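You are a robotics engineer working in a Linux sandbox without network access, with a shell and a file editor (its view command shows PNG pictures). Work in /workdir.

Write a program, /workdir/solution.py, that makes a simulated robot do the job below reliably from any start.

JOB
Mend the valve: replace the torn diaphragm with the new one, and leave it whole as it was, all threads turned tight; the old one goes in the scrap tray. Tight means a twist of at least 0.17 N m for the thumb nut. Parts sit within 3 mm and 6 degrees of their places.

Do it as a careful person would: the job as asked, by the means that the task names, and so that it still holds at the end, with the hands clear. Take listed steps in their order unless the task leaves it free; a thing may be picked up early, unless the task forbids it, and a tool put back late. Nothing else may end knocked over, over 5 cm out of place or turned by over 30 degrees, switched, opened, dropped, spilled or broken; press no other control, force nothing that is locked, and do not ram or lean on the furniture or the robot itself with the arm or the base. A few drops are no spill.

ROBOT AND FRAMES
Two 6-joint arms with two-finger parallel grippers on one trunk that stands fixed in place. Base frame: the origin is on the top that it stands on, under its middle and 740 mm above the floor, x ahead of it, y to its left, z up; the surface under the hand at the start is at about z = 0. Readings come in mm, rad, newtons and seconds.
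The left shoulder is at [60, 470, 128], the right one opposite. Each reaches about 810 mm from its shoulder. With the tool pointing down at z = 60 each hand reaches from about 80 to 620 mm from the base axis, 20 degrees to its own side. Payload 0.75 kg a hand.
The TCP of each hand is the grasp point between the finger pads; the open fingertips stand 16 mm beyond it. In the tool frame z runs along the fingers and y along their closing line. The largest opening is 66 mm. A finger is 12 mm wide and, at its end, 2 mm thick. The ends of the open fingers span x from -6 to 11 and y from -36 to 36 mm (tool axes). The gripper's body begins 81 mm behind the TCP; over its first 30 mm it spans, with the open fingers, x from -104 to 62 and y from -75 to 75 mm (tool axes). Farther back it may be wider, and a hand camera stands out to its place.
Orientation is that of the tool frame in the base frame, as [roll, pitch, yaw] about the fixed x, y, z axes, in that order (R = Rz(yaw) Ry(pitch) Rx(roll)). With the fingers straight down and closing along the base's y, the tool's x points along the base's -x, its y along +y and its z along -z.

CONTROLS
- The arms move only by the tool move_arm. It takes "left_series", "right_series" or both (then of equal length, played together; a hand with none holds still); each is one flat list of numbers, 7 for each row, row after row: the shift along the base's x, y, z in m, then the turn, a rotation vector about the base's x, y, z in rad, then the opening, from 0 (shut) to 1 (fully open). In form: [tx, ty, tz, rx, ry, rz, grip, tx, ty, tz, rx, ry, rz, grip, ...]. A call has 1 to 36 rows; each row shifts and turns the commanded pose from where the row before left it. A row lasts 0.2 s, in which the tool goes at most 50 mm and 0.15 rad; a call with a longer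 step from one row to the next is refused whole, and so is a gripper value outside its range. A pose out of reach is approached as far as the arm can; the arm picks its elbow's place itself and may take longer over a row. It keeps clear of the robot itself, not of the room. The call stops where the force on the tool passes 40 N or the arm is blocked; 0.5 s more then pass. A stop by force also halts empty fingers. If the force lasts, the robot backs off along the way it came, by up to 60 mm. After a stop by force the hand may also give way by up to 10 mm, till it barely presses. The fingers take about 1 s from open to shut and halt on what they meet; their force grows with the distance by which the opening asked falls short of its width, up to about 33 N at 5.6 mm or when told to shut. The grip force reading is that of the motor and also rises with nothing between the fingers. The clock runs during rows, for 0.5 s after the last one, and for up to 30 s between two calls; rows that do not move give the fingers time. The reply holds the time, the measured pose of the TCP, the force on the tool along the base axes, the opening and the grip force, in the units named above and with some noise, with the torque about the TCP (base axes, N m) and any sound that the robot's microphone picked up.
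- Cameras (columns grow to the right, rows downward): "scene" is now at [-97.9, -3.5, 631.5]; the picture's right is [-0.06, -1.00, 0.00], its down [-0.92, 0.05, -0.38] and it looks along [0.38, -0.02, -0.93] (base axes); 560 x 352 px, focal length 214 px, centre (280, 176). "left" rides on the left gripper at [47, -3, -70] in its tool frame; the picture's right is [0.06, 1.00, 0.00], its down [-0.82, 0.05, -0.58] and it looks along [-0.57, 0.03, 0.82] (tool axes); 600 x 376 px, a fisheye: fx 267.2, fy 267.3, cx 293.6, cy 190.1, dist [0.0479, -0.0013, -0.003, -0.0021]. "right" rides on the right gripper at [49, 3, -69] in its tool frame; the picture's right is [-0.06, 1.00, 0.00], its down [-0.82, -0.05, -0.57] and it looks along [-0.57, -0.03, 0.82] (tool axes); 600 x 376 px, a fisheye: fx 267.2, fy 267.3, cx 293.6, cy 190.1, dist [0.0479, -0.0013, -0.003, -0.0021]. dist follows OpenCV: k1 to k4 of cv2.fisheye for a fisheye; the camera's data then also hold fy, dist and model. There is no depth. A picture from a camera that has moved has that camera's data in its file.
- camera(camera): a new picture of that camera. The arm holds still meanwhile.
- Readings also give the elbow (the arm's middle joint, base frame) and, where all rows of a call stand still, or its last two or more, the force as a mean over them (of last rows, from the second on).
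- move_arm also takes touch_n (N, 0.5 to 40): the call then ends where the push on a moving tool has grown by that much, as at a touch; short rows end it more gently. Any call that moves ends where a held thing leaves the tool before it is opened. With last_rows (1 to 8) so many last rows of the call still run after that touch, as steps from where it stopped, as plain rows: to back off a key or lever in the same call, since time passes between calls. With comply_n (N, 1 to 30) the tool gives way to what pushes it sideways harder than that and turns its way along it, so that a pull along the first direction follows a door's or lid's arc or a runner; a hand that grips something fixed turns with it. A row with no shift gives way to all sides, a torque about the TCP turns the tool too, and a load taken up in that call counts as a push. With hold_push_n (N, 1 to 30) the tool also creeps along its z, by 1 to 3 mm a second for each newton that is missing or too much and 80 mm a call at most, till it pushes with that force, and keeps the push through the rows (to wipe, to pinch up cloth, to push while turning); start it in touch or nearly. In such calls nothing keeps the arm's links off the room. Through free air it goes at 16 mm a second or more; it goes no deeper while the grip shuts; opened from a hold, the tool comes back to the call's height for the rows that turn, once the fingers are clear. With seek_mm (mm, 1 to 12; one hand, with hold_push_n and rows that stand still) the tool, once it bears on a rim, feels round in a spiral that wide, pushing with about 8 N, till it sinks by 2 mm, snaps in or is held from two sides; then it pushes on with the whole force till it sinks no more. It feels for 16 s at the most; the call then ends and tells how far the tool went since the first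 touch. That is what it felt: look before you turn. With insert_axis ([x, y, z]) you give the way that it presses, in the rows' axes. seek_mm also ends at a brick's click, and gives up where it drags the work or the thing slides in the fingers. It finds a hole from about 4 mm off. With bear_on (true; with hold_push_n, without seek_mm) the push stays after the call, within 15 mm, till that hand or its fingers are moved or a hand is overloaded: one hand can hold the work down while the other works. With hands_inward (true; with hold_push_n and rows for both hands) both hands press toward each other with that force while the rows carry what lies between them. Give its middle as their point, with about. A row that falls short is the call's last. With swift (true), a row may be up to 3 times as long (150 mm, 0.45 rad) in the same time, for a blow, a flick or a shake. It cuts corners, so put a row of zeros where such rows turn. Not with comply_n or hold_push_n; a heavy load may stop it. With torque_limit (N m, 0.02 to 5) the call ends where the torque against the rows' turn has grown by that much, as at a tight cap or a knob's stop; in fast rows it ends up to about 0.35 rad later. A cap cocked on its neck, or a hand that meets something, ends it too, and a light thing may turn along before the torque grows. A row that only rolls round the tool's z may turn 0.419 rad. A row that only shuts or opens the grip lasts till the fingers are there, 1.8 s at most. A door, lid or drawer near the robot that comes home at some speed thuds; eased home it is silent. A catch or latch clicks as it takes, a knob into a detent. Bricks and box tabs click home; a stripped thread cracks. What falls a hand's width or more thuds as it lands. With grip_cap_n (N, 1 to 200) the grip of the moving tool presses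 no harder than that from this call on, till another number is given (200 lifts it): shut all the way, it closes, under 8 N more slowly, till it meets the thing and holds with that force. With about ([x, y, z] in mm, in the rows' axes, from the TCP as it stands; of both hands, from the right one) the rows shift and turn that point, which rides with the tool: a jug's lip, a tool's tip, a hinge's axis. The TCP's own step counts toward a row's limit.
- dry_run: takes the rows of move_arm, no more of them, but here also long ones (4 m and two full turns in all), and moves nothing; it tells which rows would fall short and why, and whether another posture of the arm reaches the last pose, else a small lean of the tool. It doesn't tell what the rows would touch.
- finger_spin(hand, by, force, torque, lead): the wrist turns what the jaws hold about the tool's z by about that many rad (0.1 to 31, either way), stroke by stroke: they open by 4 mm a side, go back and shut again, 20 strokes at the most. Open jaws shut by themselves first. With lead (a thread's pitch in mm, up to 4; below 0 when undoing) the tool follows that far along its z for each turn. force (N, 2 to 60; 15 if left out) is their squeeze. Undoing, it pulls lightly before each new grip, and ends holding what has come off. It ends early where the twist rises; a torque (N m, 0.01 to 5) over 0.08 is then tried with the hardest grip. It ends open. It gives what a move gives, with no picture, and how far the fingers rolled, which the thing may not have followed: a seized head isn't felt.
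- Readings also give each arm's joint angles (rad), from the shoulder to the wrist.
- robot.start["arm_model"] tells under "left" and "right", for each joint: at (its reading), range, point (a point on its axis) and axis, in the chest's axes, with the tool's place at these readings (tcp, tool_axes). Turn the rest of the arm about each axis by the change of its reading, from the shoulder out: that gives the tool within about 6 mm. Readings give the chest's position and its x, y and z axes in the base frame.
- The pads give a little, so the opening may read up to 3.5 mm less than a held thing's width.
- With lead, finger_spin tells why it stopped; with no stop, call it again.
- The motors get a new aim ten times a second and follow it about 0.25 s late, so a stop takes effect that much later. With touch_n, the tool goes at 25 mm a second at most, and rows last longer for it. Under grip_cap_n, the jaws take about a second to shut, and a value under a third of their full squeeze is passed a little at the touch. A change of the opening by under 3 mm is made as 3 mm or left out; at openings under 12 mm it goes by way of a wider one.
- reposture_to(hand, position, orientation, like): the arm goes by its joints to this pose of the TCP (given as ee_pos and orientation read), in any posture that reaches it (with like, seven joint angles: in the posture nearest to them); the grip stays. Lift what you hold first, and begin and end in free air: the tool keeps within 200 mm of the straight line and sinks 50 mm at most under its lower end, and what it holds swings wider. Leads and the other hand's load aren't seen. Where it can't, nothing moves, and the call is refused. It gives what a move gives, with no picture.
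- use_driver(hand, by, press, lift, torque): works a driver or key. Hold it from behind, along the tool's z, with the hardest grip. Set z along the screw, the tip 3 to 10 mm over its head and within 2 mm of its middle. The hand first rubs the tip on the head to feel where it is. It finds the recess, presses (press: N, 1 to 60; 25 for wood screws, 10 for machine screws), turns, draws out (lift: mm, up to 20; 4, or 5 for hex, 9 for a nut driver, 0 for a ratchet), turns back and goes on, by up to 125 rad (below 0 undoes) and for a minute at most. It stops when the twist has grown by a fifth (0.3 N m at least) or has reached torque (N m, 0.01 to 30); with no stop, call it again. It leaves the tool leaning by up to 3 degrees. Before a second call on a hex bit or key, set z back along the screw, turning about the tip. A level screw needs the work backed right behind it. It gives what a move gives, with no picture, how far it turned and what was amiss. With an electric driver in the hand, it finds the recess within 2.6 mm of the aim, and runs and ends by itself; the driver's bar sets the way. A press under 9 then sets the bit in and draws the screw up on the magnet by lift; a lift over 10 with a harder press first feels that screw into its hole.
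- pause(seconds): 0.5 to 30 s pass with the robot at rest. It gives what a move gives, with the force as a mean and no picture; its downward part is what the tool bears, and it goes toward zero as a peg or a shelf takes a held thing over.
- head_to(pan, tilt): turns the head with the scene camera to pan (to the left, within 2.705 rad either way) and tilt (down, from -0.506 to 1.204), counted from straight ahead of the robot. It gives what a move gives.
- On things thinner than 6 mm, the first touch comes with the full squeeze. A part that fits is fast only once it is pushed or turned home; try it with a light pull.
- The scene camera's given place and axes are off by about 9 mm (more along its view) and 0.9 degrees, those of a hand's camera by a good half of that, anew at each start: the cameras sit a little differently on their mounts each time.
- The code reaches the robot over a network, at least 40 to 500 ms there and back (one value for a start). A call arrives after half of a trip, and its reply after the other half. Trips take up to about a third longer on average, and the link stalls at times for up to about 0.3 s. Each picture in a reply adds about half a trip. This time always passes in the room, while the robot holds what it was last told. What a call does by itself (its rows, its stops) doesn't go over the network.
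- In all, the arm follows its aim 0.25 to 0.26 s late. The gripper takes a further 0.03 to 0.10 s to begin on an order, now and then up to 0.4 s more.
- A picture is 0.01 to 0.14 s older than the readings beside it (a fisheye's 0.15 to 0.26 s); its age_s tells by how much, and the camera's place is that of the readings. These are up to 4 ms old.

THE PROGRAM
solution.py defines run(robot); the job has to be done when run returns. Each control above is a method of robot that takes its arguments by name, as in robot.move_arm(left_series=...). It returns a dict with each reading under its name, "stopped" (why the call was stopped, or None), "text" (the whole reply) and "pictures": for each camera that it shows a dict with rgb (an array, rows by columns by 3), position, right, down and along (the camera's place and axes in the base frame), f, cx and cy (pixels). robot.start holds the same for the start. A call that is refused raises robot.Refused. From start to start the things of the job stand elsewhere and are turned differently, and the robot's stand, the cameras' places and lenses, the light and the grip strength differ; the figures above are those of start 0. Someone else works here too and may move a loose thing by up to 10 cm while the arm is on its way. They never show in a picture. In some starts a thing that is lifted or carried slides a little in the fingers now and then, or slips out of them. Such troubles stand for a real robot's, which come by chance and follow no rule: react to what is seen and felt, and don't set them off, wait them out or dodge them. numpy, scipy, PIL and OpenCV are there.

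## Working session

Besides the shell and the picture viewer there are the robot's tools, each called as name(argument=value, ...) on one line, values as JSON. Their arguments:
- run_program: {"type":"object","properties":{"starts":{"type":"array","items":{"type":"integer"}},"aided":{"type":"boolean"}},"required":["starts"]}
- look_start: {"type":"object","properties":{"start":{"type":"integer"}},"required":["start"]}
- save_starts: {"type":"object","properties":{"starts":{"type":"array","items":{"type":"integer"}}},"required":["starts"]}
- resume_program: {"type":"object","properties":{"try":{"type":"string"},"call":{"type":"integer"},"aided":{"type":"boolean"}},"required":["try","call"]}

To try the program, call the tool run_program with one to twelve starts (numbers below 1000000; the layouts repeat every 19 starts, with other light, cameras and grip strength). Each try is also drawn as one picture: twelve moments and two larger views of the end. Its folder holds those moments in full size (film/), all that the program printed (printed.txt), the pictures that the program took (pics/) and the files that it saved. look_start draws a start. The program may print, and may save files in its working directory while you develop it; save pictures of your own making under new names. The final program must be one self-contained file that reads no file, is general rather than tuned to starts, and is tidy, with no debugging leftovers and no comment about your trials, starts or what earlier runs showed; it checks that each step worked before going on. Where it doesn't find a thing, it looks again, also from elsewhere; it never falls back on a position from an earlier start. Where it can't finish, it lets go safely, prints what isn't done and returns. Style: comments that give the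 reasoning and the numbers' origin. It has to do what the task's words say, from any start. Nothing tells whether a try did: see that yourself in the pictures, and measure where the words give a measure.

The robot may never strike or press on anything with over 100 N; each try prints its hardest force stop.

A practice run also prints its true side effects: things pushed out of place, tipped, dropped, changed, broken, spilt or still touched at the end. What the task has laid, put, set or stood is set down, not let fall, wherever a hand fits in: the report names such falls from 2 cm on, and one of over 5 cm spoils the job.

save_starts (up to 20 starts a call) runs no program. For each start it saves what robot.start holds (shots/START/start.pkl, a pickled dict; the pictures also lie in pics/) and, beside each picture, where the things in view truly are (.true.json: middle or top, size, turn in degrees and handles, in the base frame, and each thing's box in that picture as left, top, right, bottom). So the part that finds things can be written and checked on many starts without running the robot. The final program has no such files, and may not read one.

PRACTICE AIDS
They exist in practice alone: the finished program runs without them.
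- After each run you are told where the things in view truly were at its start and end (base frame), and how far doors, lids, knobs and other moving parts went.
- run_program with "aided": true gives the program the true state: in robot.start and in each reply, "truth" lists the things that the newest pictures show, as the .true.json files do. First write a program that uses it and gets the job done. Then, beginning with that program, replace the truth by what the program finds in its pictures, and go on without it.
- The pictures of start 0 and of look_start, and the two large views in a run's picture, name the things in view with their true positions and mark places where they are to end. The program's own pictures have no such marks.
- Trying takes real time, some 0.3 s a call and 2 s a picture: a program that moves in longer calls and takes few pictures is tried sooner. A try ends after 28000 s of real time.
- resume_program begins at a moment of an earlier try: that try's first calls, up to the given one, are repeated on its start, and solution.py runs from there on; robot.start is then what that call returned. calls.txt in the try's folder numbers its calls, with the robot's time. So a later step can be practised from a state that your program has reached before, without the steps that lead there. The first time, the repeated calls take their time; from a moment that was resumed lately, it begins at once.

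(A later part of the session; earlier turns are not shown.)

```bash
cd /workdir/dev; cat src/50_bench.py
```

```text
# ------------------------------------------------------------------- bench

# The hand behind the fingers, in the tool frame: rail, housing, camera and wrist.
HAND = [block((-30, 30), (-75, 75), (-111, -81)), block((-104, 62), (-40, 40), (-150, -90)),
        block((25, 76), (-25, 25), (-120, -55)), block((-35, 35), (-35, 35), (-235, -111))]
FOREARM = block((-LIMB, 0), (-35, 35), (-30, 30))
TOP = block((-1000, 1000), (-1000, 1000), (-100, 0))
PINCH = np.array([3.3, 0, 13.5])  # the pads meet at their ends; this is the middle of that patch in the tool frame
PAD_GIVE = 1.35  # the opening reads this much less than what is held
PLAY = 12.0  # the fingers open by this much more than what they go around
ROUND = np.arange(0, 360, 15) * DEG


class Thing:
    def __init__(self, shape, place, landmark=False):
        self.shape, self.place, self.seat = shape, place, place
        self.landmark = landmark  # it is part of the valve now, and so helps to tell where the valve is
        self.lost = False

    @property
    def seated(self):
        return not self.lost and norm((self.place - self.seat)[:3, 3]) < 9

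    @property
    def grip(self):
        """The height and width at which it is taken."""
        if issubclass(self.shape, NewDiaphragm) and tilt_of(self.place) > 100 * DEG:  # only its rim is on offer
            return self.shape.middle, 57.3
        if self.shape is Nut and tilt_of(self.place) > 100 * DEG:  # leaning fingertips need 6 mm under the grip
            return Nut.height / 2, Nut.width
        return self.shape.grip_height, self.shape.width

    def width_in(self, hold):
        return self.shape.height if abs(hold[1, 2]) > 0.7 else self.grip[1]

    def lose(self):
        self.place, self.lost, self.landmark = upright(*self.place[:2, 3], 0, yaw_of(self.place)), True, False

    def found_at(self, place):
        """Note its place, with no tilt if it about stands, and if it is round, with its y axis level."""
        if self.shape is Spring and tilt_of(place) > 100 * DEG:  # its ends are alike
            place = upturned(Spring, place)
        if tilt_of(place) < 4 * DEG:
            place = same_way(upright(*place[:3, 3], yaw_of(place)), self.place, self.shape.period)
        elif not self.shape.period:
            place = pose(place[:3, 3]) @ tipped(np.arctan2(place[1, 2], place[0, 2]), tilt_of(place))
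        self.place, self.lost = place, False


def in_fingers(grip_height, lean=0.0):
    """Where a part is in the tool frame when it is gripped with the fingers at this angle to its axis."""
    return inv(pointing_down((0, 0, grip_height), 0, lean) @ pose(-PINCH))


def leaning(thing, leans):
    """For each of these angles, the two holds that have the fingers at it."""
    return [[in_fingers(thing.grip[0], angle) for angle in {lean, -lean}] for lean in leans]


def by_its_ends(shape):
    return [pose(PINCH, (way * 90 * DEG, 0, 0)) @ pose((0, 0, -shape.height / 2)) for way in (1, -1)]


def upturned(shape, place):
    return place @ pose((0, 0, shape.height), (0, np.pi, 0))


def same_way(place, like, period):
    """The place, turned by whole periods to the heading nearest to that of another."""
    turn = yaw_of(inv(place) @ like)
    return place @ upright(0, 0, 0, turn - wrap(turn, period) if period else turn)


class Bench:
    """What stands where, and how to see it and get to it. The valve as first seen fixes the frame."""

    def __init__(self, robot):
        self.robot = robot
        self.arms = [Arm(robot, "left"), Arm(robot, "right")]
        self.things = []
        self.stand = self.add(Stand, np.eye(4))
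        self.body = None
        self.leaflet = self.add(Leaflet, np.eye(4))
        self.leaflet.lose()
        self.leaflet_share = 0.45  # of its best sighting so far; other straight borders get up to 0.4
        self.head_error = 0.0  # by how much the scene camera's given place is too high
        self.working = None  # the arm that is away from its rest

    def add(self, shape, place, landmark=False):
        self.things.append(Thing(shape, place, landmark))
        return self.things[-1]

    def nearest_arm(self, point):
        return min(self.arms, key=lambda arm: norm(arm.shoulder - point))

    # Getting about

    def gaps_around(self, own, ignored):
        """The gaps between some solids, each given with its place, and everything near them."""
        others = [(np.eye(4), TOP)] + [(thing.place, solid) for thing in self.things for solid in thing.shape.solids
                                       if thing not in ignored and not thing.lost]
        corners = np.vstack([apply(place, solid.corners) for place, solid in own])
        gaps = [100.0]
        for there, other in others:
            back = inv(there)
            if other.gap(apply(back, corners)) < 25:
                gaps += [max(other.gap(apply(back @ place, solid.corners)),
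                             solid.gap(apply(inv(place) @ there, other.corners))) for place, solid in own]
        return np.array(gaps)

    def gaps(self, arm, tool, opening, ignored=()):
        """The gaps around the hand, its load and the forearm at this pose."""
        own = [(tool, solid) for solid in HAND + finger_solids(round(opening))]
        if arm.load and arm.load not in ignored:
            own += [(tool @ arm.hold, solid) for solid in arm.load.shape.solids]
        return np.concatenate([self.gaps_around(solids, [arm.load, *ignored])
                               for solids in (own, [(arm.forearm(tool), FOREARM)])])

    def best_tool(self, arm, thing, place, hold, turns=ROUND, rise=55, spare=0):
        """Of the tool poses that hold the thing at this place, turned any of these ways, the roomiest.

        Gives its cost too, which is infinite if none will do.
        """
        best, least = None, np.inf
        sunk = max(-corners_of(thing.shape, place)[:, 2].min(), 0)  # the bench is as far off as what lies on it
        for turn in turns:
            tool = place @ upright(0, 0, 0, turn) @ inv(hold)
            cost = 20 * abs(arm.heading(tool) - arm.bearing(tool[:3, 3])) + 3000 * abs(tool[2, 1])  # level jaws
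            if cost < least and arm.reaches(tool, spare) and arm.reaches(raised(tool, rise), spare):
                gaps = self.gaps(arm, raised(tool, sunk), min(thing.width_in(hold) + PLAY, WIDEST), [thing])
                cost += (np.maximum(25 - gaps, 0) ** 2).sum() + 20 * (np.maximum(6 - gaps, 0) ** 2).sum()
                if gaps.min() > -1.5 and cost < least:  # the solids are a little larger than life
                    best, least = tool, cost
        return best, least

    def is_clear(self, arm, start, end):
        return all(self.gaps(arm, tool, max(arm.opening, arm.width)).min() > 12 for tool in arm.path(start, end, 20))

    def crossing(self, arm, start, end):
        """The two poses at the lowest height at which the hand and its load get from one to the other."""
        lowest = max(start[2, 3], end[2, 3])
        if norm((end - start)[:2, 3]) > 30:  # over anything low that may have been moved into the way
            lowest = max(lowest, 35 + (arm.hold[2, 3] if arm.load else TIPS))
        for height in np.arange(lowest, 450, 10):
            ends = [arm.within_reach(at_height(tool, height)) for tool in (start, end)]
            if self.is_clear(arm, *ends):
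                return ends
        raise Trouble("there is no clear way for the hand")

    def route(self, arm, target):
        """Up, across and down. A load rises or sinks beside the higher end, so that it has little to fall."""
        def peril(poses):
            return sum(norm(between(a, b) * (1, 1, 1, 150, 150, 150)) * (a + b)[2, 3] ** 2
                       for a, b in zip(poses, poses[1:]))

        here = arm.tool
        best = [here, *self.crossing(arm, here, target), target]
        low, high = sorted((here, target), key=lambda tool: tool[2, 3])
        if arm.load and (high - low)[2, 3] > 40:
            for aside, angle in itertools.product((55, 85), ROUND[::3]):
                top = pose((aside + arm.load.shape.radius) * np.array([np.cos(angle), np.sin(angle), 0])) @ high
                foot = at_height(top, low[2, 3])
                if peril([low, foot, top, high]) < peril(best) and arm.reaches(top) and self.is_clear(arm, foot, top):
                    with contextlib.suppress(Trouble):
                        best = min(best, [here, *self.crossing(arm, here, foot), *self.crossing(arm, foot, target), target],
                                   key=peril)
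        return best

    def travel(self, arm, target):
        if self.working not in (None, arm):
            self.rest(self.working)
        self.working = arm
        arm.recall(arm.posture(target))
        stops = self.route(arm, target)[1:]
        TRACE("travel", arm.side, target[:3, 3], yaw_of(target) / DEG, "heights", [round(s[2, 3]) for s in stops])
        if stops[-2][2, 3] > target[2, 3] + 30:  # where the reach has drawn the hand in, the end is still upright
            stops.insert(-1, arm.within_reach(raised(target, 20)))
        for stop in stops:
            way = between(arm.tool, stop)
            if (abs(way) > 6 * FINE).any():
                arm.go(stop, 30 if norm(way[:2]) > abs(way[2]) else 15)

    def rest(self, arm):
        self.travel(arm, pointing_down((arm.shoulder[0] + 220, arm.shoulder[1], 330), 0))
        self.working = None

    def free_spots(self, thing, near):
        """Points on the bare bench where a thing could wait: first those with room all round, near ones first."""
        view, step = self.overview(), 5
        grid = np.stack(np.meshgrid(np.arange(-180, 640, step), np.arange(-600, 600, step), 0), -1)[:, :, 0]
        bare = cv2.remap(view.bare.astype(np.uint8), view.pixels(grid).astype(np.float32), None, cv2.INTER_NEAREST)
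        bare[[0, -1]], bare[:, [0, -1]] = 0, 0
        for other in self.things:
            for solid in other.shape.solids if other is not thing else ():
                cells = (apply(other.place, solid.corners) - grid[0, 0])[:, :2] / step
                cv2.fillConvexPoly(bare, cv2.convexHull(cells.round().astype(np.int32)), 0)
        room = (cv2.distanceTransform(bare, cv2.DIST_L2, 5) * step - thing.shape.radius)[::4, ::4]
        for least, most in ((38, np.inf), (22, 38), (10, 22)):
            yield from sorted(grid[::4, ::4][(least < room) & (room <= most)], key=lambda p: norm(p - near))[:80]

    # Looking

    def overview(self):
        """A picture from the head. Each one renews the leaflet's place, as the arms have to keep clear of it."""
        view = View(self.robot.camera(camera="scene")["pictures"]["scene"])
        view.pose = raised(view.pose, -self.head_error)
        for place, share in leaflet_sightings(view)[:1]:
            TRACE("leaflet", (place @ pose((96.5, 0, 0)))[:3, 3], share)
            if share > min(self.leaflet_share, 0.85):
                self.leaflet.place, self.leaflet.lost = upright(*place[:2, 3], 0, yaw_of(place)), False
                self.leaflet_share = share
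        return view

    def overviews(self):
        """Pictures from the head, with the arms out of the way: straight ahead first, then from elsewhere."""
        if self.working:
            self.rest(self.working)
        for pan, tilt in ((0, 1.1), (0.6, 1.0), (-0.6, 1.0), (0, 0.8), (0, 1.2)):
            self.robot.head_to(pan=pan, tilt=tilt)
            yield self.overview()

    def views_over(self, arm, point, distance=200):
        """Hand camera pictures of a point from three sides."""
        for yaw in arm.bearing(point) + np.array([-55, 0, 55]) * DEG:
            # The fingers leave free what lies within 35 degrees of straight under the camera.
            back = 0.38 * distance - 20
            tool = pointing_down(point + (-back * np.cos(yaw), -back * np.sin(yaw), distance), yaw)
            try:
                tool = self.crossing(arm, tool, tool)[0]
            except Trouble:
                continue
            if norm((tool[:3, 3] - arm.shoulder)[:2]) > 150:
                self.travel(arm, tool)
                yield self.look(arm)

    def views_around(self, thing, point):
        """Close, slanting pictures of a point from up to three sides where nothing is in between."""
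        arm, chosen = self.nearest_arm(point), []
        arm.opening, point = WIDEST, point + (0, 0, thing.shape.middle)
        for leans, farther, turn in itertools.product(((15,), (35, 0), (-30,)), (1, 1.4, 1.9), ROUND[::2]):
            for lean in leans:
                # The ray 25 degrees off the fingers' direction passes clear of their tips.
                ray = farther * (130 + 1.2 * thing.shape.radius) * np.array([-0.42, 0, 0.91])
                tool = pointing_down(point, arm.bearing(point) + turn, lean * DEG) @ pose(-arm.mount[:3, 3] - ray)
                eye = apply(tool, arm.mount[:3, 3])
                side = (eye - point) / norm(ray)
                if (len(chosen) < 3 and all(norm(side - other) > 0.55 for other, _ in chosen) and arm.reaches(tool)
                        and self.first_met(eye, point[None])[0][0] > 0.93 and self.is_clear(arm, tool, raised(tool, 60))):
                    chosen.append((side, tool))
        for tool in sorted((tool for _, tool in chosen), key=arm.heading):
            self.travel(arm, tool)
            yield self.look(arm)

    def first_met(self, eye, points, swollen=None):
        """How far (0 to 1) each line from the eye to a point gets, and the shape that it ends on.

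        The swollen shape counts as larger by the 1.5 % of its distance to which its place in a picture is known.
        """
        ways, shapes = [np.ones(len(points))], [None]
        for thing in self.things:
            back = inv(thing.place)
            margin = 0.015 * norm(apply(back, eye)) * (thing.shape is swollen)
            for solid in () if thing.lost else thing.shape.solids:
                ways.append(solid.entry(apply(back, eye), apply(back, points), margin))
                shapes.append(thing.shape)
        return np.min(ways, 0), [shapes[index] for index in np.argmin(ways, 0)]

    def veil(self, view, sought):
        """Tell the view what may stand in front of the sought things."""
        back = inv(view.pose)
        view.hiding = view.fingers + [(back @ thing.place, solid) for thing in self.things
                                      if thing not in sought and not thing.lost for solid in thing.shape.solids]
        return view

    def look(self, arm, at_load=True):
        """A hand camera picture. If it shows enough of the valve, the arm learns from it where it is."""
        landmarks = [thing for thing in self.things if thing.landmark]
        view, here = self.veil(arm.look(), landmarks), self.body.place
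        valve = Assembly([(thing.shape, inv(here) @ thing.place) for thing in landmarks])
        count = len(visible_outline(view, valve, here))
        if count > 85 and norm(view.pose[:3, 3] - here[:3, 3]) < 380:
            spread = np.array([2, 2, 2, 0.01, 0.01, 0.01]) * (1 if len(arm.fixes) > 2 else 3)
            place, share = best_first(fit([view], valve, guess, spread)
                                      for guess in (here, search(view, valve, here, 12)))[0]
            TRACE("aim", arm.side, dg(between(arm.tool, here @ inv(place) @ arm.tool)), share, count)
            if share > 0.55:
                arm.learn(here @ inv(place) @ arm.tool)
                view.pose = arm.tool @ arm.mount
        if arm.load and at_load:
            self.check_hold(arm, view)
        KEEP("view", view.pose, arm.mount, arm.width, [(t.shape.__name__, t.place) for t in self.things])
        return view

    def check_hold(self, arm, view):
        """Measure how the load sits in the fingers: they centre it sideways, but it may slide or pivot."""
        outside, view.pose, view.hiding = view.pose, arm.mount, view.fingers
        shape, spread = arm.load.shape, (3, 1, 3, 0.02, 0.04, 0.02)
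        if issubclass(shape, NewDiaphragm):  # all of it looks as squashed as the part between the pads
            shape = Assembly([(shape, np.diag([1, min((arm.width + PAD_GIVE) / arm.load.grip[1], 1), 1, 1]))])
        hold, share = fit([view], shape, arm.hold, spread)
        if share < 0.6:
            pivots = [0] if shape is Spring else np.arange(-0.6, 0.7, 0.2)  # a coil's vague outline fits at any
            guesses = [pose(PINCH + (x, 0, z), (0, pivot, 0)) @ pose(-PINCH) @ arm.hold
                       for x in (-5, 0, 5) for z in (-5, 0, 5, 10) for pivot in pivots]
            hold, share = best_first([(hold, share + 0.25)] + [fit([view], shape, guess, spread) for guess in guesses])[0]
        TRACE("hold", arm.load.shape.name, dg(between(arm.hold, hold)), share, hold[:3, 3], TRUE(arm.load))
        if share >= 0.6:
            arm.hold = hold
        view.pose, arm.load.place = outside, arm.tool @ arm.hold

    def measure(self, view, thing):
        """Renew a thing's place from a picture, if it still lies about where and how it did."""
        shape = thing.shape
        self.veil(view, [thing])
        yaws = np.arange(-12, 13, 4) * DEG if shape.period else (0.0,)
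        spread = (6, 6, 0.5 if shape is Spring else 2, 0.02, 0.02, 0.1)  # a coil's size tells its distance badly
        place, share = best_first(fit([view], shape, guess, spread)
                                  for guess in (thing.place, search(view, shape, thing.place, 20, yaws)))[0]
        TRACE("measure", shape.name, dg(between(thing.place, place)), share, place[:3, 3], TRUE(thing))
        found = share > 0.5 and abs((place - thing.place)[2, 3]) < 8
        if found and shape is Nut:  # an upturned one looks much the same from above
            found = fit([view], Nut, upturned(Nut, at_height(place, thing.place[2, 3])), spread)[1] < share + 0.03
        if found:
            thing.found_at(place)
        return found

    def spot(self, view, thing):
        """Look anywhere in a picture for a thing that stands on the bench and has no like."""
        place = best_of(sightings(self.veil(view, [thing]), thing.shape, 8), 0.7)
        if place is not None:
            thing.found_at(at_height(place, 0))
            TRACE("spot", thing.shape.name, place[:3, 3])
        return place is not None

    # Searching for a part that has been dropped or moved

    def patches(self, view, thing):
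        """Where patches of a thing's colour and size show, and how likely each is to be it (up to 1)."""
        shape, eye, found = thing.shape, view.pose[:3, 3], []
        view.hiding, mask = view.fingers, view.classes[shape.colour] > 0.5
        points = view.on_level(np.argwhere(mask)[:, ::-1], 0)
        ways, met = self.first_met(eye, points, shape)
        points = eye + ways[:, None] * (points - eye)
        behind = np.zeros((*mask.shape, 3))
        behind[mask] = points
        # The leaflet's drawings, the other nuts and the solenoid's band have the parts' colours too.
        highest = np.array([{Leaflet: 5, shape: -np.inf}.get(other, 105) for other in met])
        mask[mask] = (points[:, 2] < highest) & view.clear(apply(inv(view.pose), points))
        rows, columns = np.indices(mask.shape)
        for blob in blobs(mask, 8)[:40]:
            point, (column, row) = np.median(behind[blob[:, 1], blob[:, 0]], axis=0), blob.mean(0)
            radii = np.hypot(columns - column, rows - row) * norm(point - eye) / view.focal[0] / shape.radius
            away = norm(point - thing.place[:3, 3])
            if away < 500:
                likeness = mask[radii < 0.9].mean() - mask[abs(radii - 1.75) < 0.25].mean()
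                # The pipes' ribbed unions look like the spring, and nothing stays lying on them.
                on_pipe = Body.pipes.gap(apply(inv(self.body.place), [point])) < 3
                if likeness > 0.3:
                    found.append((point, likeness - away / 500 - 0.4 * on_pipe))
        return best_first(found)

    def may_lie(self, thing, place):
        """Whether a thing there would be in its seat, or would rest on something without being in it."""
        if norm((place - thing.seat)[:3, 3]) < 25 and tilt_of(place) < 45 * DEG:
            return True
        return abs(self.gaps_around([(place, solid) for solid in thing.shape.solids], [thing, self.stand]).min()) < 5.5

    def ways_to_lie(self, thing, views, point):
        """Each way in which the thing may lie near a point, and how well that fits the pictures."""
        shape = thing.shape
        seen = [(view, patch) for view in views for patch, _ in self.patches(view, thing)
                if norm(view.pixels(patch) - view.pixels(point)) < 80]
        seen = seen[:6] or [(view, point) for view in views]
        for view in views:
            self.veil(view, [thing])
        # Lying flat is the rule, so leaning on something has to fit distinctly better.
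        for tilt, give, doubt in [(tilt * DEG, 0.002, 0) for tilt in shape.rests] + [(tilt, 0.3, 0.15)
                                                                                     for tilt in ROUND[1:12:2]]:
            spread, fits = (8, 8, 2 + 20 * give, give, give, 0.3), []
            for (view, patch), yaw in itertools.product(seen, ROUND[::2]):
                guess, ray = tipped(yaw, tilt) @ pose((0, 0, -shape.middle)), view.pose[:3, 3] - patch
                guess = pose(patch - ray / ray[2] * corners_of(shape, guess)[:, 2].min()) @ guess
                fits.append(fit([view], shape, guess, spread, (12, 8, 5, 3)))
            for guess, _ in best_first(fits)[:8]:
                place = fit(views, shape, guess, spread)[0]
                if self.may_lie(thing, place):
                    # The arm's pose is good to 2 mm only, so in the end each picture judges by itself.
                    shares = [fit([view], shape, place, (2, 2, 2, 0.01, 0.01, 0.02))[1] for view in views]
                    yield place, (np.mean(shares) + np.median(shares)) / 2 - doubt

    def examine(self, thing, point):
        """Look closely at a point; if the thing is there, note how it lies."""
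        fits = best_first(self.ways_to_lie(thing, list(self.views_around(thing, point)), point))
        TRACE("examine", thing.shape.name, point.round(), [(round(tilt_of(p) / DEG), round(s, 2)) for p, s in fits[:1] + [f for f in fits if abs(tilt_of(f[0]) - tilt_of(fits[0][0])) > 0.3][:1]])
        place = best_of(fits, 0.55)
        if place is not None:
            thing.found_at(place)
            TRACE("   is", thing.place[:3, 2], TRUE(thing))
        return place is not None

    def search_views(self, last):
        """Sets of pictures: with a hand from over a place, from the head, and with a hand from all round."""
        def from_over(point):
            arm = self.nearest_arm(point)
            arm.opening = WIDEST
            return self.views_over(arm, point)

        yield from_over(last)
        yield self.overviews()
        for out in SIDES:
            yield from_over(last + 130 * out)

    def find(self, thing):
        """Look for a lost part; after each set of pictures, examine the likeliest patches so far."""
        patches, examined = [], []
        for views in self.search_views(thing.place[:3, 3]):
            patches = best_first(patches + [patch for view in views for patch in self.patches(view, thing)])
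            for least in (-np.inf, 0.3, 0.5):
                point = best_of([new for new in patches if all(norm(new[0] - old) > 25 for old in examined)], least)
                if point is None:
                    break
                if self.examine(thing, point):
                    return
                examined.append(point)
        raise Trouble(f"the {thing.shape.name} is nowhere to be seen")
```

```bash
cd /workdir/dev; cat src/60_handling.py; cat dbg.py x2.py x4.py x5.py x8.py
```

```text
# ---------------------------------------------------------------- handling

ROOMY = 3000  # a tool pose costs less than this if nothing but the top under the part is within some 10 mm


class Handler(Bench):
    """Taking parts, putting them by, and putting them into their seats."""

    @property
    def arm(self):
        """The arm that works on the valve."""
        return self.nearest_arm(self.body.place[:3, 3])

    def carrier(self, thing, places, arms, choices):
        """The arm and the hold, from the first choice of holds that has room, for a thing at all these places."""
        plans = []
        for holds in choices:
            for arm, hold in itertools.product(arms, holds):  # 12 mm of reach to spare, as no grip is quite as planned
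                costs = [self.best_tool(arm, thing, place, hold, spare=12)[1] for place in places]
                plans.append((np.mean(costs) + 300 * (arm is not self.arm), arm, hold))
            cost, arm, hold = min(plans, key=lambda plan: plan[0])
            if cost < ROOMY:
                break
        TRACE("carrier", arm.side, tilt_of(hold) / DEG, cost)
        return (arm, hold) if cost < np.inf else None

    def reach_for(self, arm, thing, hold):
        """Bring the open fingers over a thing and look again; give the pose that grips it."""
        arm.opening = min(thing.width_in(hold) + PLAY, WIDEST)
        for _ in range(3):
            expected = thing.place
            tool, _ = self.best_tool(arm, thing, expected, hold)
            if tool is None:
                break
            pinch = apply(tool, PINCH)
            self.travel(arm, backed(tool, corners_of(thing.shape, expected)[:, 2].max() + 18 - pinch[2]))
            view = self.look(arm)
            if not (thing.seated or self.measure(view, thing)):
                break
            middle = (0, 0, apply(inv(expected), pinch)[2])
            if norm(apply(thing.place - expected, middle)) < 8:
                return pose(apply(thing.place - expected, middle)) @ tool
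        thing.lose()
        raise Trouble(f"the {thing.shape.name} is not where it was")

    def close_on(self, arm, thing, tool):
        """Go down around a thing and shut the fingers on it."""
        arm.settle(backed(tool, (arm.tool - tool)[2, 3]), 3 * FINE)
        arm.go(raised(tool, 1), 8)
        arm.settle(tool, 1.5 * FINE)
        hold = inv(arm.tool) @ (thing.place if thing.shape.period else same_way(thing.place, arm.tool, 0))
        hold = pose((0, -apply(inv(arm.tool) @ tool, PINCH)[1], 0)) @ hold  # the fingers centre it
        width = arm.grip(0)
        TRACE("closed", thing.shape.name, arm.width, arm.read("wrist_force"), dg(between(arm.tool, tool)))
        if not 0.65 * thing.width_in(hold) < width < thing.width_in(hold) + 3:  # rubber gives by a quarter
            raise Trouble(f"the fingers did not get hold of the {thing.shape.name}")
        arm.load, arm.hold, thing.landmark = thing, hold, False

    def let_go(self, arm):
        """Open the fingers and rise clear of what they held."""
        top = corners_of(arm.load.shape, arm.load.place)[:, 2].max() if arm.load else arm.tool[2, 3]
        away, arm.load = raised if arm.load else backed, None
        arm.grip(arm.opening or min(arm.width + PLAY, WIDEST))
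        arm.go(arm.within_reach(away(arm.tool, top + 25 - apply(arm.tool, PINCH)[2])), 10)

    def take(self, thing, arm, hold):
        self.close_on(arm, thing, self.reach_for(arm, thing, hold))
        arm.go((raised if thing.seated else backed)(arm.tool, 35), 5)  # a stray part may lie under something
        self.look(arm)

    def park(self, arm):
        """Set the load down on the bench, as nearly upright as the hand's lean allows."""
        thing = arm.load
        lean = np.pi - tilt_of(arm.hold)
        near = 0.5 * thing.place[:3, 3] + 0.35 * self.body.place[:3, 3] + 0.15 * self.arm.shoulder
        for spot in self.free_spots(thing, near):
            spot = upright(*spot, yaw_of(thing.place))
            # The bonnet keeps its heading, so that the wrist can bring it back the same way round.
            turns = (0.0,) if thing.shape.period and lean < 10 * DEG else ROUND
            tool, cost = self.best_tool(arm, thing, spot, self.footing(arm), turns, 80)
            if cost < ROOMY and self.arm.reaches(pointing_down(spot[:3, 3] + (0, 0, 100), self.arm.bearing(spot[:3, 3]))):
                break
        else:
            raise Trouble(f"there is no room for the {thing.shape.name} on the bench")
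        spot = tool @ self.footing(arm)
        self.travel(arm, raised(tool, 20))
        self.look(arm)
        self.set_down(arm, spot)
        thing.found_at(upright(*thing.place[:2, 3], 0, yaw_of(thing.place)))
        if lean > MOST_LEAN + 20 * DEG or not self.measure(self.look(arm), thing):
            thing.lose()

    @staticmethod
    def footing(arm):
        """The level frame under the load's lowest point as it will be set down, in the tool frame."""
        lean = np.arctan2(-arm.hold[0, 2], abs(arm.hold[1, 2]) - arm.hold[2, 2])  # none if held by its ends
        tool = pointing_down((0, 0, 0), 0, np.clip(lean, -MOST_LEAN, MOST_LEAN))
        place = tool @ arm.hold
        return inv(tool) @ upright(*place[:2, 3], corners_of(arm.load.shape, place)[:, 2].min(), yaw_of(place))

    def set_down(self, arm, spot):
        arm.settle(raised(spot, 8) @ inv(self.footing(arm)), 3 * FINE)
        height = (arm.tool @ self.footing(arm) - spot)[2, 3]
        # The load may have slid up between the fingers, so go on till it bears or they would.
        arm.lower(height - 4, max(apply(arm.tool, PINCH)[2] - spot[2, 3], height + 7))
        self.let_go(arm)

    def rearrange(self, thing):
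        """Move a part that lies badly, with whichever hand can. Each time rights it by twice the hand's lean."""
        least = max(tilt_of(thing.place) - MOST_LEAN, 0)
        choices = leaning(thing, least + np.arange(0, 85, 7) * DEG)
        if thing.shape in (Nut, Spring):  # what has rolled against something leaves no room for a finger there
            choices.append(by_its_ends(thing.shape))
        plan = self.carrier(thing, [thing.place], self.arms, choices)
        if not plan:
            raise Trouble(f"neither hand can get at the {thing.shape.name}")
        self.take(thing, *plan)
        self.park(plan[0])

    def fetch(self, thing, destination=None):
        """Get a part into a hand, wherever and however it lies; give that arm.

        Given a destination, either arm may do, leaning as far as it must to reach both ends.
        """
        if self.working and self.working.load is thing:
            return self.working
        for _ in range(6):
            if thing.lost:
                self.find(thing)
            if destination is None:
                plan = self.carrier(thing, [thing.place], [self.arm], leaning(thing, [0.0]))
            else:
                plan = self.carrier(thing, [thing.place, destination], self.arms, leaning(thing, np.arange(0, 41, 8) * DEG))
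            if plan:
                self.take(thing, *plan)
                return plan[0]
            self.rearrange(thing)
        raise Trouble(f"the {thing.shape.name} does not come to stand upright")

    def carrying(self, arm, place, turns=ROUND):
        """The tool pose that has the load at a place."""
        tool, _ = self.best_tool(arm, arm.load, place, arm.hold, turns, 35)
        if tool is None:
            name = arm.load.shape.name
            self.park(arm)
            raise Trouble(f"the hand could not bring the {name} to its place as it held it")
        return tool

    def mate(self, arm, seat, depth, turns=ROUND):
        """Lower the load onto its seat, which it enters depth mm higher up, and let go of it there."""
        thing = arm.load
        tool = self.carrying(arm, seat, turns)
        seat = tool @ arm.hold

        def height():
            return thing.place[2, 3] - seat[2, 3]

        def check_aim():
            if norm((thing.place - seat)[:2, 3]) > 5.5:
                raise Trouble(f"the {thing.shape.name} is beside its place")

        # From a little farther on, the camera sees the load and its seat apart.
        self.travel(arm, arm.within_reach(raised(tool @ pose((-15, 0, 0)), depth + 20)))
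        self.look(arm)
        arm.go(raised(seat, depth + 8) @ inv(arm.hold), 10)
        arm.settle(raised(seat, depth + 3) @ inv(arm.hold), tries=6)
        arm.settle(raised(seat, depth + 3) @ inv(arm.hold), 2.5 * FINE)
        arm.lower(height() - depth - 2, height() - depth + 4)
        TRACE("MOUTH", thing.shape.name, dg(between(seat, thing.place)), TRUE(thing))
        if height() > depth - 3:  # the fits have only about 1 mm of play, so it may bear on the rim
            arm.play([STILL] * 2, hold_push_n=5, seek_mm=4, insert_axis=[0, 0, -1])
        elif depth > 10:
            arm.go(raised(seat, 5) @ inv(arm.hold), 3)
        check_aim()
        arm.lower(height() - 2, height() + 2)
        TRACE("SEAT", dg(between(seat, thing.place)), arm.read("wrist_force"), TRUE(thing))
        if height() > 2.5:
            self.look(arm)  # it may have slid up between the fingers instead
        check_aim()
        if height() > 2.5:
            raise Trouble(f"the {thing.shape.name} did not go into its place")
        self.let_go(arm)
        thing.place = seat
        if not self.measure(self.look(arm), thing) or norm((thing.place - seat)[:2, 3]) > 4:
            thing.lose()
            raise Trouble(f"the {thing.shape.name} did not stay in its place")



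# ---- development only
import pickle, sys, time
np.set_printoptions(precision=2,suppress=True,linewidth=220)
def dg(t): return np.r_[t[:3],t[3:]/DEG]
_tf=open('trace.txt','w'); _lf=open('log.pkl','wb'); _n=[0,0.0]
def TRACE(*a):
    print(f'[{_n[0]} {_n[1]:.0f}s]',*[round(float(x),3) if isinstance(x,(float,np.floating)) else x for x in a],file=_tf,flush=True)
def _small(r):
    if not isinstance(r,dict) or 'job' in r: return r
    r={k:v for k,v in r.items() if k!='text'}
    if r.get('pictures'): r['pictures']={c:{**d,'rgb':cv2.imencode('.jpg',d['rgb'][...,::-1],[cv2.IMWRITE_JPEG_QUALITY,96,cv2.IMWRITE_JPEG_SAMPLING_FACTOR,cv2.IMWRITE_JPEG_SAMPLING_FACTOR_444])[1]} for c,d in r['pictures'].items()}
    return r
def KEEP(*a):
    if _lf.tell()<38e6: pickle.dump((_n[0],)+tuple(map(_small,a)),_lf); _lf.flush()
class Spy:
    def __init__(s,r): s._r=r; s.start=r.start; s.Refused=r.Refused; s.truth=r.start.get('truth'); KEEP('start',{},r.start)
    def __getattr__(s,k):
        f=getattr(s._r,k)
        def g(**kw):
            if _n[0]>MOST_CALLS: raise RuntimeError('too many calls')
            r=f(**kw); _n[0]+=1; _n[1]=r.get('t',_n[1]); KEEP(k,kw,r)
            if r.get('truth'): s.truth=r['truth']
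            ex={a:b for a,b in r.items() if not a.startswith(('left','right','chest','head','stops so','stopped in')) and a not in('text','t','truth','pictures','taken') and b}
            if ex: TRACE('   reply',k,ex)
            return r
        return g
_J=[None]
def TRUE(thing):
    job=_J[0]; T=job.robot.truth or []; off=job.__dict__.get('offset',np.zeros(3)); c=apply(thing.place,(0,0,thing.shape.height/2))+off
    T=[t for t in T if thing.shape.name in t['name'] and 'centre' in t]
    if not T: return ''
    t=min(T,key=lambda t:norm(t['centre']-c)); return f"TRUE {np.array(t['centre']).astype(int)} yaw {t['yaw']} tilt {t['tilt']} mine {c.round(1)}"
def freeze(job):
    ids={id(t):('T',i) for i,t in enumerate(job.things)}; ids.update({id(a):('A',i) for i,a in enumerate(job.arms)})
    def enc(v):
        if id(v) in ids: return ('@ref',)+ids[id(v)]
        if isinstance(v,type): return ('@cls',v.__name__)
        if isinstance(v,list): return [enc(x) for x in v]
        return v
    d=lambda o:{k:enc(v) for k,v in o.__dict__.items() if k not in('robot','reading')}
    return dict(job=d(job),arms=[d(a) for a in job.arms],things=[d(t) for t in job.things])
def thaw(job,S):
    things=[Thing(None,None) for _ in S['things']]; arms=job.arms
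    def dec(v):
        if isinstance(v,tuple) and len(v) and isinstance(v[0],str) and v[0]=='@ref': return (things if v[1]=='T' else arms)[v[2]]
        if isinstance(v,tuple) and len(v) and isinstance(v[0],str) and v[0]=='@cls': return globals()[v[1]]
        if isinstance(v,list): return [dec(x) for x in v]
        return v
    for o,d in zip([job]+arms+things,[S['job']]+S['arms']+S['things']): o.__dict__.update({k:dec(v) for k,v in d.items()})
    job.stand=things[0]
RESUME=None; MOST_CALLS=2400; OpenBody=Body
def devrun(robot,steps):
    if RESUME:
        fake=dict(position=[0,0,0],right=[1,0,0],down=[0,1,0],along=[0,0,1],f=1,cx=0,cy=0,rgb=np.full((40,40,3),99,np.uint8))
        robot.start['pictures']=dict(left=fake,right=fake)
    robot=Spy(robot); job=_J[0]=Job(robot); first=0
    if RESUME:
        import base64,zlib
        first,_n[0],S=pickle.loads(zlib.decompress(base64.b64decode(RESUME))); thaw(job,S)
    try:
        for k in range(first,99):
            KEEP('state',k,freeze(job))
            if k==0:
                job.survey()
                if robot.start.get('truth'):
                    b=[t for t in robot.start['truth'] if 'bonnet' in t['name']][0]; job.offset=(b['centre']-job.body.place[:3,3])*(1,1,0); TRACE('offset',job.offset)
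                continue
            S=steps(job)
            if k>len(S): break
            TRACE('=== STEP',k,S[k-1][0],'cpu',time.process_time()); job.persist(*S[k-1][1:])
        print('ALL DONE'); TRACE('=== END')
    except Exception as e:
        import traceback; TRACE(traceback.format_exc()); print('FAILED in step',k,repr(e))
        if not isinstance(e,Trouble): return
    job.withdraw()
def run(robot): devrun(robot,lambda job:job.steps())

# induced drops
_play=Arm.play; _rng=[None]; _pick={}; _left=[99]; PDROP=0.012
def play2(self,twists,**options):
    if _rng[0] is None: _rng[0]=np.random.default_rng(int(abs(self.given_mount[0,3])*1e4)+SEED)
    if self.load and not options:
        here=self.load.place[:3,3]; p0=_pick.setdefault(id(self.load),here)
        for i,t in enumerate(twists):
            here=here+t[:3]
            if norm(t[:3])>2.5 and norm(here-p0)>25 and _rng[0].random()<PDROP and _left[0]>0:
                _left[0]-=1
                rows=[np.r_[u[:3]/1000,u[3:],0] for u in twists[:i+1]]; rows[-1][6]=min(1,(self.width+10)/WIDEST)
                for u in twists[:i+1]: self.commanded_axis = apply(pose(turn=u[3:]), self.commanded_axis)
                self.note(self.robot.move_arm(**{f"{self.side}_series": np.concatenate(rows).tolist()}))
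                TRACE('INDUCED',self.load.shape.name,here)
                return _play(self,[np.r_[0,0,10,0,0,0]]*0+[STILL]*3)
    elif not self.load: _pick.clear()
    return _play(self,twists,**options)
Arm.play=play2; SEED=0
def run(robot): devrun(robot,lambda job:job.steps())

# drop loops, from step 8 on
def loops(job):
    def rounds(fit_it,n,p):
        def step(thing):
            global PDROP
            for k in range(n):
                PDROP=p; _left[0]=1
                job.persist(fit_it,thing); job.persist(lambda t:job.park(job.fetch(t)),thing)
            PDROP=0; job.persist(fit_it,thing)
        return step
    def set_nut(nut):
        arm, seat = job.arm, raised(nut.seat, THREAD); job.fetch(nut)
        job.mate(arm, seat, STUD_TOP - seat[2, 3], [job.heading(nut)[0] - yaw_of(seat @ inv(arm.hold))])
    def once(step):
        def f(thing):
            try: step(thing)
            except Trouble as t:
                TRACE('GAVE UP',t); print('GAVE UP',t); thing.lose(); job.back_off()
        return f
    S=[('new',once(rounds(job.fit_diaphragm,N[0],.05)),job.new),('spring',once(rounds(job.fit_spring,N[1],.05)),job.spring),('bonnet',once(rounds(job.fit_bonnet,N[2],.05)),job.bonnet)]
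    S+=[('nut',once(rounds(set_nut,N[3],.05)),n) for n in job.nuts if N[3]]
    return job.steps()[:7]+S
SEED=1; N=(0,9,0,0); PDROP=0
_p=print
def print(*a,**k):
    if not str(a[0]).startswith('Trying'): _p(*a,**k)
def run(robot): devrun(robot,loops)
def run(robot):
    import re
    job=Job(robot); out=[]; rng=np.random.default_rng(0)
    for arm in job.arms: arm.go(arm.within_reach(at_height(arm.tool,340))); job.rest(arm)
    arm=job.arms[0]; arm.go(pointing_down((250,300,280),-0.7)); here=arm.read_pose()
    while len(out)<700:
        mast=len(out)%2; c=np.array([0,0,0.]) if mast else np.array([60,470,0.])
        a=rng.uniform(-20,200)*DEG if mast else rng.uniform(-200,30)*DEG; u=np.array([np.cos(a),np.sin(a),0])
        z=rng.choice([20,20,rng.uniform(20,260)]) if mast else rng.choice([20,20,rng.uniform(20,120)])
        start=pointing_down(c+u*(260 if mast else 330)+(0,0,z),rng.uniform(-np.pi,np.pi),rng.choice([0,1,1])*rng.uniform(-42,42)*DEG); end=pose(-u*250)@start
        if not arm.reaches(start): continue
        path=arm.path(here,start,400); path=[path[i] for i in sorted(set(np.linspace(0,len(path)-1,5).round().astype(int)))]+[end]
        rows=[np.r_[t[:3]/1000,t[3:],35/66] for t in (between(p,q) for p,q in zip(path,path[1:]))]
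        out.append((mast,start,end,len(rows),robot.dry_run(left_series=np.concatenate(rows).tolist())['text']))
    pickle.dump(out,open('guard.pkl','wb'))
```

```bash
cd /workdir/dev; cat src/70_job.py; cat final.py ed.py
```

```text
# --------------------------------------------------------------------- job

RECESS = 6.0  # its depth, which is the diaphragm's thickness
THREAD = 6.0  # a nut rises by this much, 1 mm a turn, and then rests loose on the stud's plain end
NEARLY_OFF = NUT_SEAT + THREAD - 1.2  # pictures give a nut's height to 1 mm
STROKE = 44 * DEG  # to either side; farther round, a finger would meet the solenoid
TIGHT = 0.17
TWIST_MARGIN = 0.05  # a reading of the twist is good to 0.02 N m
NUDGE = 3 * DEG  # once a nut bears, each degree takes about 0.015 N m more


class Job(Handler):
    def __init__(self, robot):
        super().__init__(robot)
        self.idle_twists = []  # as read while a nut runs free: the wrist's own friction

    def survey(self):
        """Get the arms out of the picture and find the valve, the leaflet, the tray and the new diaphragm."""
        for arm in self.arms:
            arm.go(arm.within_reach(at_height(arm.tool, 340)))  # well over the leaflet, which is 265 mm high
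            self.rest(arm)
        for view in self.overviews():
            place = best_of(sightings(view, Valve(), NUT_SEAT, (20, 20, 15, 0.01, 0.01, 0.1)), 0.55)
            if place is not None:
                break
        else:
            raise Trouble("the valve is nowhere to be seen")
        self.head_error = place[2, 3]
        place = upright(*place[:2, 3], 0, yaw_of(place))
        TRACE("valve", place[:3, 3], yaw_of(place) / DEG, self.head_error)
        self.body = self.add(Body, place, True)
        self.bonnet = self.add(Bonnet, raised(place, BODY_TOP), True)
        self.nuts = [self.add(Nut, place @ upright(x, y, NUT_SEAT), True) for x, y in STUDS]
        self.spring = self.add(Spring, raised(place, BODY_TOP))
        self.torn = self.add(TornDiaphragm, raised(place, BODY_TOP - RECESS))
        self.new, self.tray = self.add(NewDiaphragm, self.torn.seat), self.add(Tray, place)
        for thing in (self.new, self.tray):
            thing.lose()
        for view in self.overviews():
            unseen = [thing for thing in (self.new, self.tray) if thing.lost and not self.spot(view, thing)]
            if self.leaflet_share > 0.75 and not unseen:
                break
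        for arm in sorted(self.arms, key=lambda arm: arm is self.arm):
            self.calibrate(arm)
        self.stand.place = pose(np.mean([arm.stand_error[:3] for arm in self.arms], 0) * (1, 1, 0))

    def calibrate(self, arm):
        """Find how the hand camera sits, from the fingers, and then the arm's errors, from the valve."""
        best = 0.0
        for yaw in np.array([-70, 70, 0]) * DEG * np.sign(arm.shoulder[1]):
            self.travel(arm, pointing_down((arm.shoulder[0] + 220, arm.shoulder[1], 200), yaw, -0.3))
            shots = [(width, arm.look()) for width in map(arm.grip, (20, 50))]
            mount, share = mount_from_fingers(shots, arm.given_mount)
            TRACE("mount", arm.side, dg(between(arm.given_mount, mount)), share)
            if share > best:
                arm.mount, best = mount, share
            if best > 0.9:
                break
        here = self.body.place
        arm.opening = WIDEST
        for view in self.views_over(arm, here[:3, 3]):
            if not arm.fixes:
                view.hiding = view.fingers
                place = best_of(sightings(view, Valve(), NUT_SEAT, (10, 10, 10, 0.06, 0.06, 0.06)), 0.55)
                if place is not None:
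                    arm.learn(here @ inv(same_way(place, here, Bonnet.period)) @ arm.tool)
        TRACE("calibrated", arm.joint_error / DEG, arm.stand_error[:3], dg(arm.local_error))
        if not arm.fixes:
            raise Trouble(f"the {arm.side} hand's camera does not show the valve")

    # Turning the nuts

    def heading(self, nut):
        """The hand's heading in mid stroke, and how far it can turn to either side of that."""
        inward = self.body.place[:3, 3] - nut.seat[:3, 3]
        middle = np.arctan2(inward[1], inward[0])
        roll = self.arm.roll_sense * wrap(self.arm.posture(pointing_down(nut.seat[:3, 3], middle))[5])
        least, most = max(-STROKE, -MOST_ROLL - roll), min(STROKE, MOST_ROLL - roll)
        return middle + (most + least) / 2, (most - least) / 2

    def on_nut(self, nut, turn=0.0):
        """The tool pose on a nut; its axis is set so that the nut is amid the pads in mid stroke."""
        middle = upright(*nut.place[:3, 3], self.heading(nut)[0]) @ inv(in_fingers(Nut.grip_height))
        return middle @ pose(turn=(0, 0, -turn))

    def straddle(self, nut):
        """Bring the open fingers down around a nut, in mid stroke, where they have the most room."""
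        arm = self.arm
        arm.opening, nut.landmark = Nut.width + 16, False
        self.travel(arm, raised(self.on_nut(nut), 25))
        self.gauge(nut)
        arm.settle(raised(self.on_nut(nut), 16), 3 * FINE)
        arm.go(raised(self.on_nut(nut), 1), 8)
        arm.opening = Nut.width + 8

    def gauge(self, nut):
        """Look where a nut on its stud is; give its height over its seat, which is good to 1 mm."""
        view = self.veil(self.look(self.arm), [nut, self.body])
        place, share = best_first(fit([view], Nut, raised(nut.place, by), (1.5, 1.5, 1.5, 0.003, 0.003, 0.003))
                                  for by in (0, -3, 3))[0]
        TRACE("gauge", (nut.place - nut.seat)[:3, 3], (place - nut.seat)[:3, 3], share, TRUE(nut))
        if share < 0.35:
            nut.lose()
            raise Trouble("a nut is not on its stud")
        nut.place = pose(place[:3, 3])
        return place[2, 3] - NUT_SEAT

    def clasp(self, nut, turn):
        """Get the open fingers to the beginning of a stroke; they shut with the next move."""
        arm, tool, tolerance = self.arm, self.on_nut(nut, turn), FINE * (1.8, 1.8, 1, 2, 2, 2)
        if (abs(between(arm.tool, tool)) > 2 * tolerance).any():
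            arm.settle(tool, tolerance)
        if norm(between(arm.tool, tool)[:3]) > 4:
            raise Trouble("the fingers do not get around a nut")
        arm.opening = 0

    def twist(self, nut):
        """The torque about the gripped nut's axis against a clockwise turn, with the wrist's friction in it."""
        arm = self.arm
        if abs(arm.width - Nut.width) > 4 or norm(between(arm.tool, self.on_nut(nut))[:3]) > 8:
            raise Trouble("the fingers came off a nut")
        return (arm.read("wrist_torque") + np.cross((arm.tool - nut.place)[:3, 3] / 1000, arm.read("wrist_force")))[2]

    def stroke(self, nut, way, step=0.41, **options):
        """Grip the nut and turn it anticlockwise (way 1) or clockwise (-1); give how far, and whether it jammed."""
        arm, reach = self.arm, way * self.heading(nut)[1]
        self.clasp(nut, -reach)
        start = yaw_of(arm.tool)
        stopped = arm.roll(2 * reach, step, **options)
        turned, twist = wrap(yaw_of(arm.tool) - start), self.twist(nut)
        TRACE(" stroke", nut.place[2, 3], turned / DEG, (inv(arm.tool) @ nut.place)[:3, 3], arm.width, arm.read("wrist_force"), twist, TRUE(nut)[:38])
        if way < 0 and not stopped:
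            self.idle_twists.append(twist)
        nut.place = at_height(nut.place, np.clip(nut.place[2, 3] + turned / (2 * np.pi), NUT_SEAT, NUT_SEAT + THREAD))
        return turned if stopped else 2 * reach, stopped

    def back_stroke(self, turned):
        self.arm.opening = Nut.width + 8
        self.arm.roll(-turned)

    def strokes(self, nut):
        """Count off the strokes for the whole thread and four turns more, with a look before every eighth."""
        for done in range(int(np.pi * (THREAD + 4) / self.heading(nut)[1])):
            if done % 8 == 0:
                self.arm.play([STILL])
                self.gauge(nut)
            yield done

    def comes_off(self, nut):
        """Pull lightly at the gripped nut, and lift it off its stud if it is free."""
        arm, rows = self.arm, 0
        hold = inv(arm.tool) @ same_way(nut.place, arm.tool, 0)
        for more in (4, 2, 2):  # a thread holds the hand back by 2 N for each mm
            arm.play([2 * UP] * more + [STILL])
            rows += more
            TRACE("  pull", arm.read("wrist_force"), (arm.tool @ hold)[2, 3])
            if arm.read("wrist_force")[2] < -12:
                arm.play([-rows * UP] * 2)
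                return False
        arm.load, arm.hold = nut, pose((0, -hold[1, 3], 0)) @ hold
        arm.play([3 * UP] * 3 + [STILL])
        self.look(arm)
        return True

    def unscrew(self, nut):
        """Turn a nut off its stud. Gripped anew, a loose one jams, so each of the last strokes ends with a pull."""
        self.straddle(nut)
        for done in self.strokes(nut):
            if done == 0 and nut.place[2, 3] > NEARLY_OFF:
                self.clasp(nut, 0)
                self.arm.grip(0)
                if self.comes_off(nut):
                    return
                self.back_stroke(0)
            turned, _ = self.stroke(nut, 1)
            if nut.place[2, 3] > NEARLY_OFF and self.comes_off(nut):
                return
            self.back_stroke(turned)
        raise Trouble("a nut does not come off")

    # The steps. Each can be begun again from wherever a mishap has left its part.

    def remove(self, thing):
        if thing.shape is Nut and thing.seated and not self.arm.load:
            self.unscrew(thing)
        self.park(self.fetch(thing))
        if thing.lost:
            self.find(thing)

    def find_tray(self, arm):
        last = self.tray.place[:3, 3]
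        views = itertools.chain([self.overview()], self.views_over(arm, last, 150), self.overviews())
        if not any(self.spot(view, self.tray) for view in views):
            raise Trouble("the scrap tray is nowhere to be seen")
        return raised(self.tray.place, Tray.floor)

    def scrap(self, torn):
        arm = self.fetch(torn, self.find_tray(self.working or self.arm))
        tool = self.carrying(arm, raised(self.tray.place, Tray.floor))
        spot = tool @ self.footing(arm)
        self.travel(arm, raised(tool, 35))
        if not self.measure(self.look(arm), self.tray):
            raise Trouble("the scrap tray is not where it was")
        self.set_down(arm, upright(*raised(self.tray.place, Tray.floor)[:3, 3], yaw_of(spot)))
        torn.found_at(upright(*torn.place[:2, 3], Tray.floor))
        if not self.measure(self.look(arm), torn) or abs(inv(self.tray.place) @ torn.place)[:2, 3].max() > 28:
            torn.lose()
            raise Trouble("the torn diaphragm is not in the tray")

    def fit_diaphragm(self, new):
        if not any(arm.load for arm in self.arms) and tilt_of(new.place) == 0:
            self.spot(self.overview(), new)
        self.mate(self.fetch(new, new.seat), new.seat, RECESS)
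        new.landmark = True

    def fit_spring(self, spring):
        self.mate(self.fetch(spring), at_height(self.new.place, BODY_TOP), NewDiaphragm.height - RECESS)

    def fit_bonnet(self, bonnet):
        self.mate(self.fetch(bonnet), bonnet.seat, STUD_TOP - BODY_TOP, (0.0,))
        bonnet.landmark = True

    def fit_nut(self, nut):
        """Set a nut on its stud and run it down till it bears."""
        arm, seat, jams = self.arm, raised(nut.seat, THREAD), 0
        if arm.load or not nut.seated:
            self.fetch(nut)
            self.mate(arm, seat, STUD_TOP - seat[2, 3], [self.heading(nut)[0] - yaw_of(seat @ inv(arm.hold))])
        self.straddle(nut)
        for _ in self.strokes(nut):
            # A stop takes effect 0.25 s late, so the last turn is a slow one.
            step, limit = (0.08, 0.12) if nut.place[2, 3] < NUT_SEAT + 1.3 else (0.41, 0.25)
            turned, jammed = self.stroke(nut, -1, step, torque_limit=limit)
            self.back_stroke(turned)
            jams += bool(jammed)
            if jammed and (self.gauge(nut) < 1.5 or jams > 3):
                break
        self.leave(nut)

    def tighten(self, nut):
        """Turn a nut on in small steps till it has twice taken the twist.

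        The pads slide on the knurl at about 0.2 N m, but bite at least once in every 45 degrees.
        """
        arm, reach, twists = self.arm, self.heading(nut)[1], [0.0, 0.0]
        steps = int(2 * reach / NUDGE)
        self.straddle(nut)
        for done in range(12 * steps):
            if done % steps == 0:
                arm.grip(Nut.width + 8)
                self.gauge(nut)
                self.clasp(nut, reach)
            arm.roll(-NUDGE)
            twists = sorted(twists + [self.twist(nut) - np.median(self.idle_twists)])[-2:]
            TRACE("  nudge", self.twist(nut), (inv(arm.tool) @ nut.place)[0, 3], arm.width, arm.read("wrist_force"), TRUE(nut)[:38])
            if twists[0] > TIGHT + TWIST_MARGIN:
                break
        TRACE("WRUNG", np.array(twists), done, np.median(self.idle_twists))
        self.leave(nut)
        if twists[0] < TIGHT:
            raise Trouble("a nut does not get tight")

    def leave(self, nut):
        """Let go of a nut and see that it is down; one that is not has to come off again."""
        self.let_go(self.arm)
        if self.gauge(nut) > 2:
            self.unscrew(nut)
            raise Trouble("a nut did not run down its thread")
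        nut.place, nut.landmark = nut.seat, True

    def steps(self):
        def each_nut(words, step):
            return [(f"{words} nut {number}", step, nut) for number, nut in enumerate(self.nuts, 1)]

        return [*each_nut("take off", self.remove),
                ("lift off the bonnet", self.remove, self.bonnet),
                ("take out the spring", self.remove, self.spring),
                ("put the torn diaphragm in the scrap tray", self.scrap, self.torn),
                ("put in the new diaphragm", self.fit_diaphragm, self.new),
                ("put back the spring", self.fit_spring, self.spring),
                ("put back the bonnet", self.fit_bonnet, self.bonnet),
                *each_nut("screw on", self.fit_nut),
                *each_nut("tighten", self.tighten)]

    def persist(self, step, thing):
        """Do a step; after a mishap, get the hand clear and begin it again."""
        for tries_left in reversed(range(7)):
            try:
                if thing.lost:
                    self.find(thing)
                return step(thing)
            except Trouble as trouble:
                if not tries_left:
                    raise
                print(f"Trying again: {trouble}.")
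                TRACE("TROUBLE", trouble)
                self.back_off()

    def back_off(self):
        arm = self.working
        with contextlib.suppress(Trouble):
            if arm and arm.load:
                arm.go(arm.within_reach(raised(arm.tool, 25)), 5)
            elif arm:
                self.let_go(arm)

    def withdraw(self):
        """Put down whatever is still held, and take the hand away."""
        arm = self.working
        if arm and arm.load:
            with contextlib.suppress(Trouble):
                self.park(arm)
        if arm:
            with contextlib.suppress(Trouble):
                if arm.load:
                    arm.lower(0, arm.tool[2, 3])
                if arm.opening == 0:
                    self.let_go(arm)
                self.rest(arm)


def run(robot):
    job, undone = Job(robot), ["all of the job"]
    try:
        job.survey()
        undone = [words for words, _, _ in job.steps()]
        for _, step, thing in job.steps():
            job.persist(step, thing)
            undone.pop(0)
        print("The valve is mended.")
    except (Trouble, robot.Refused) as trouble:
        print(f"Giving up: {trouble}. Not done: {', '.join(undone)}.")
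    job.withdraw()
# final.py: writes the tidy solution.py (no TRACE / KEEP lines)
import glob,re,ast
s=''.join(open(f).read() for f in sorted(glob.glob('/workdir/dev/src/*.py')))
s=''.join(l for l in s.splitlines(True) if not re.match(r'\s*(TRACE|KEEP)\(',l)).rstrip()+'\n'
assert not re.search(r'TRACE|KEEP|TRUE\(|dg\(',s); ast.parse(s)
open('/workdir/solution.py','w').write(s)
L=s.splitlines(); print(len(L),'lines; long:',[i+1 for i,l in enumerate(L) if len(l)>120])
def sub(f,a,b,n=1):
    p='/workdir/dev/src/'+f if not f.startswith('/') else f
    import glob; p=glob.glob(p+'*')[0]; s=open(p).read()
    assert s.count(a)>=1,(f,a); assert n==0 or s.count(a)==n,(f,a,s.count(a)); open(p,'w').write(s.replace(a,b))
def cut(f,a,b,new):
    import glob; p=glob.glob('/workdir/dev/src/'+f+'*')[0]; s=open(p).read(); i=s.index(a); j=s.index(b,i+1) if b else len(s); open(p,'w').write(s[:i]+new+s[j:])
```

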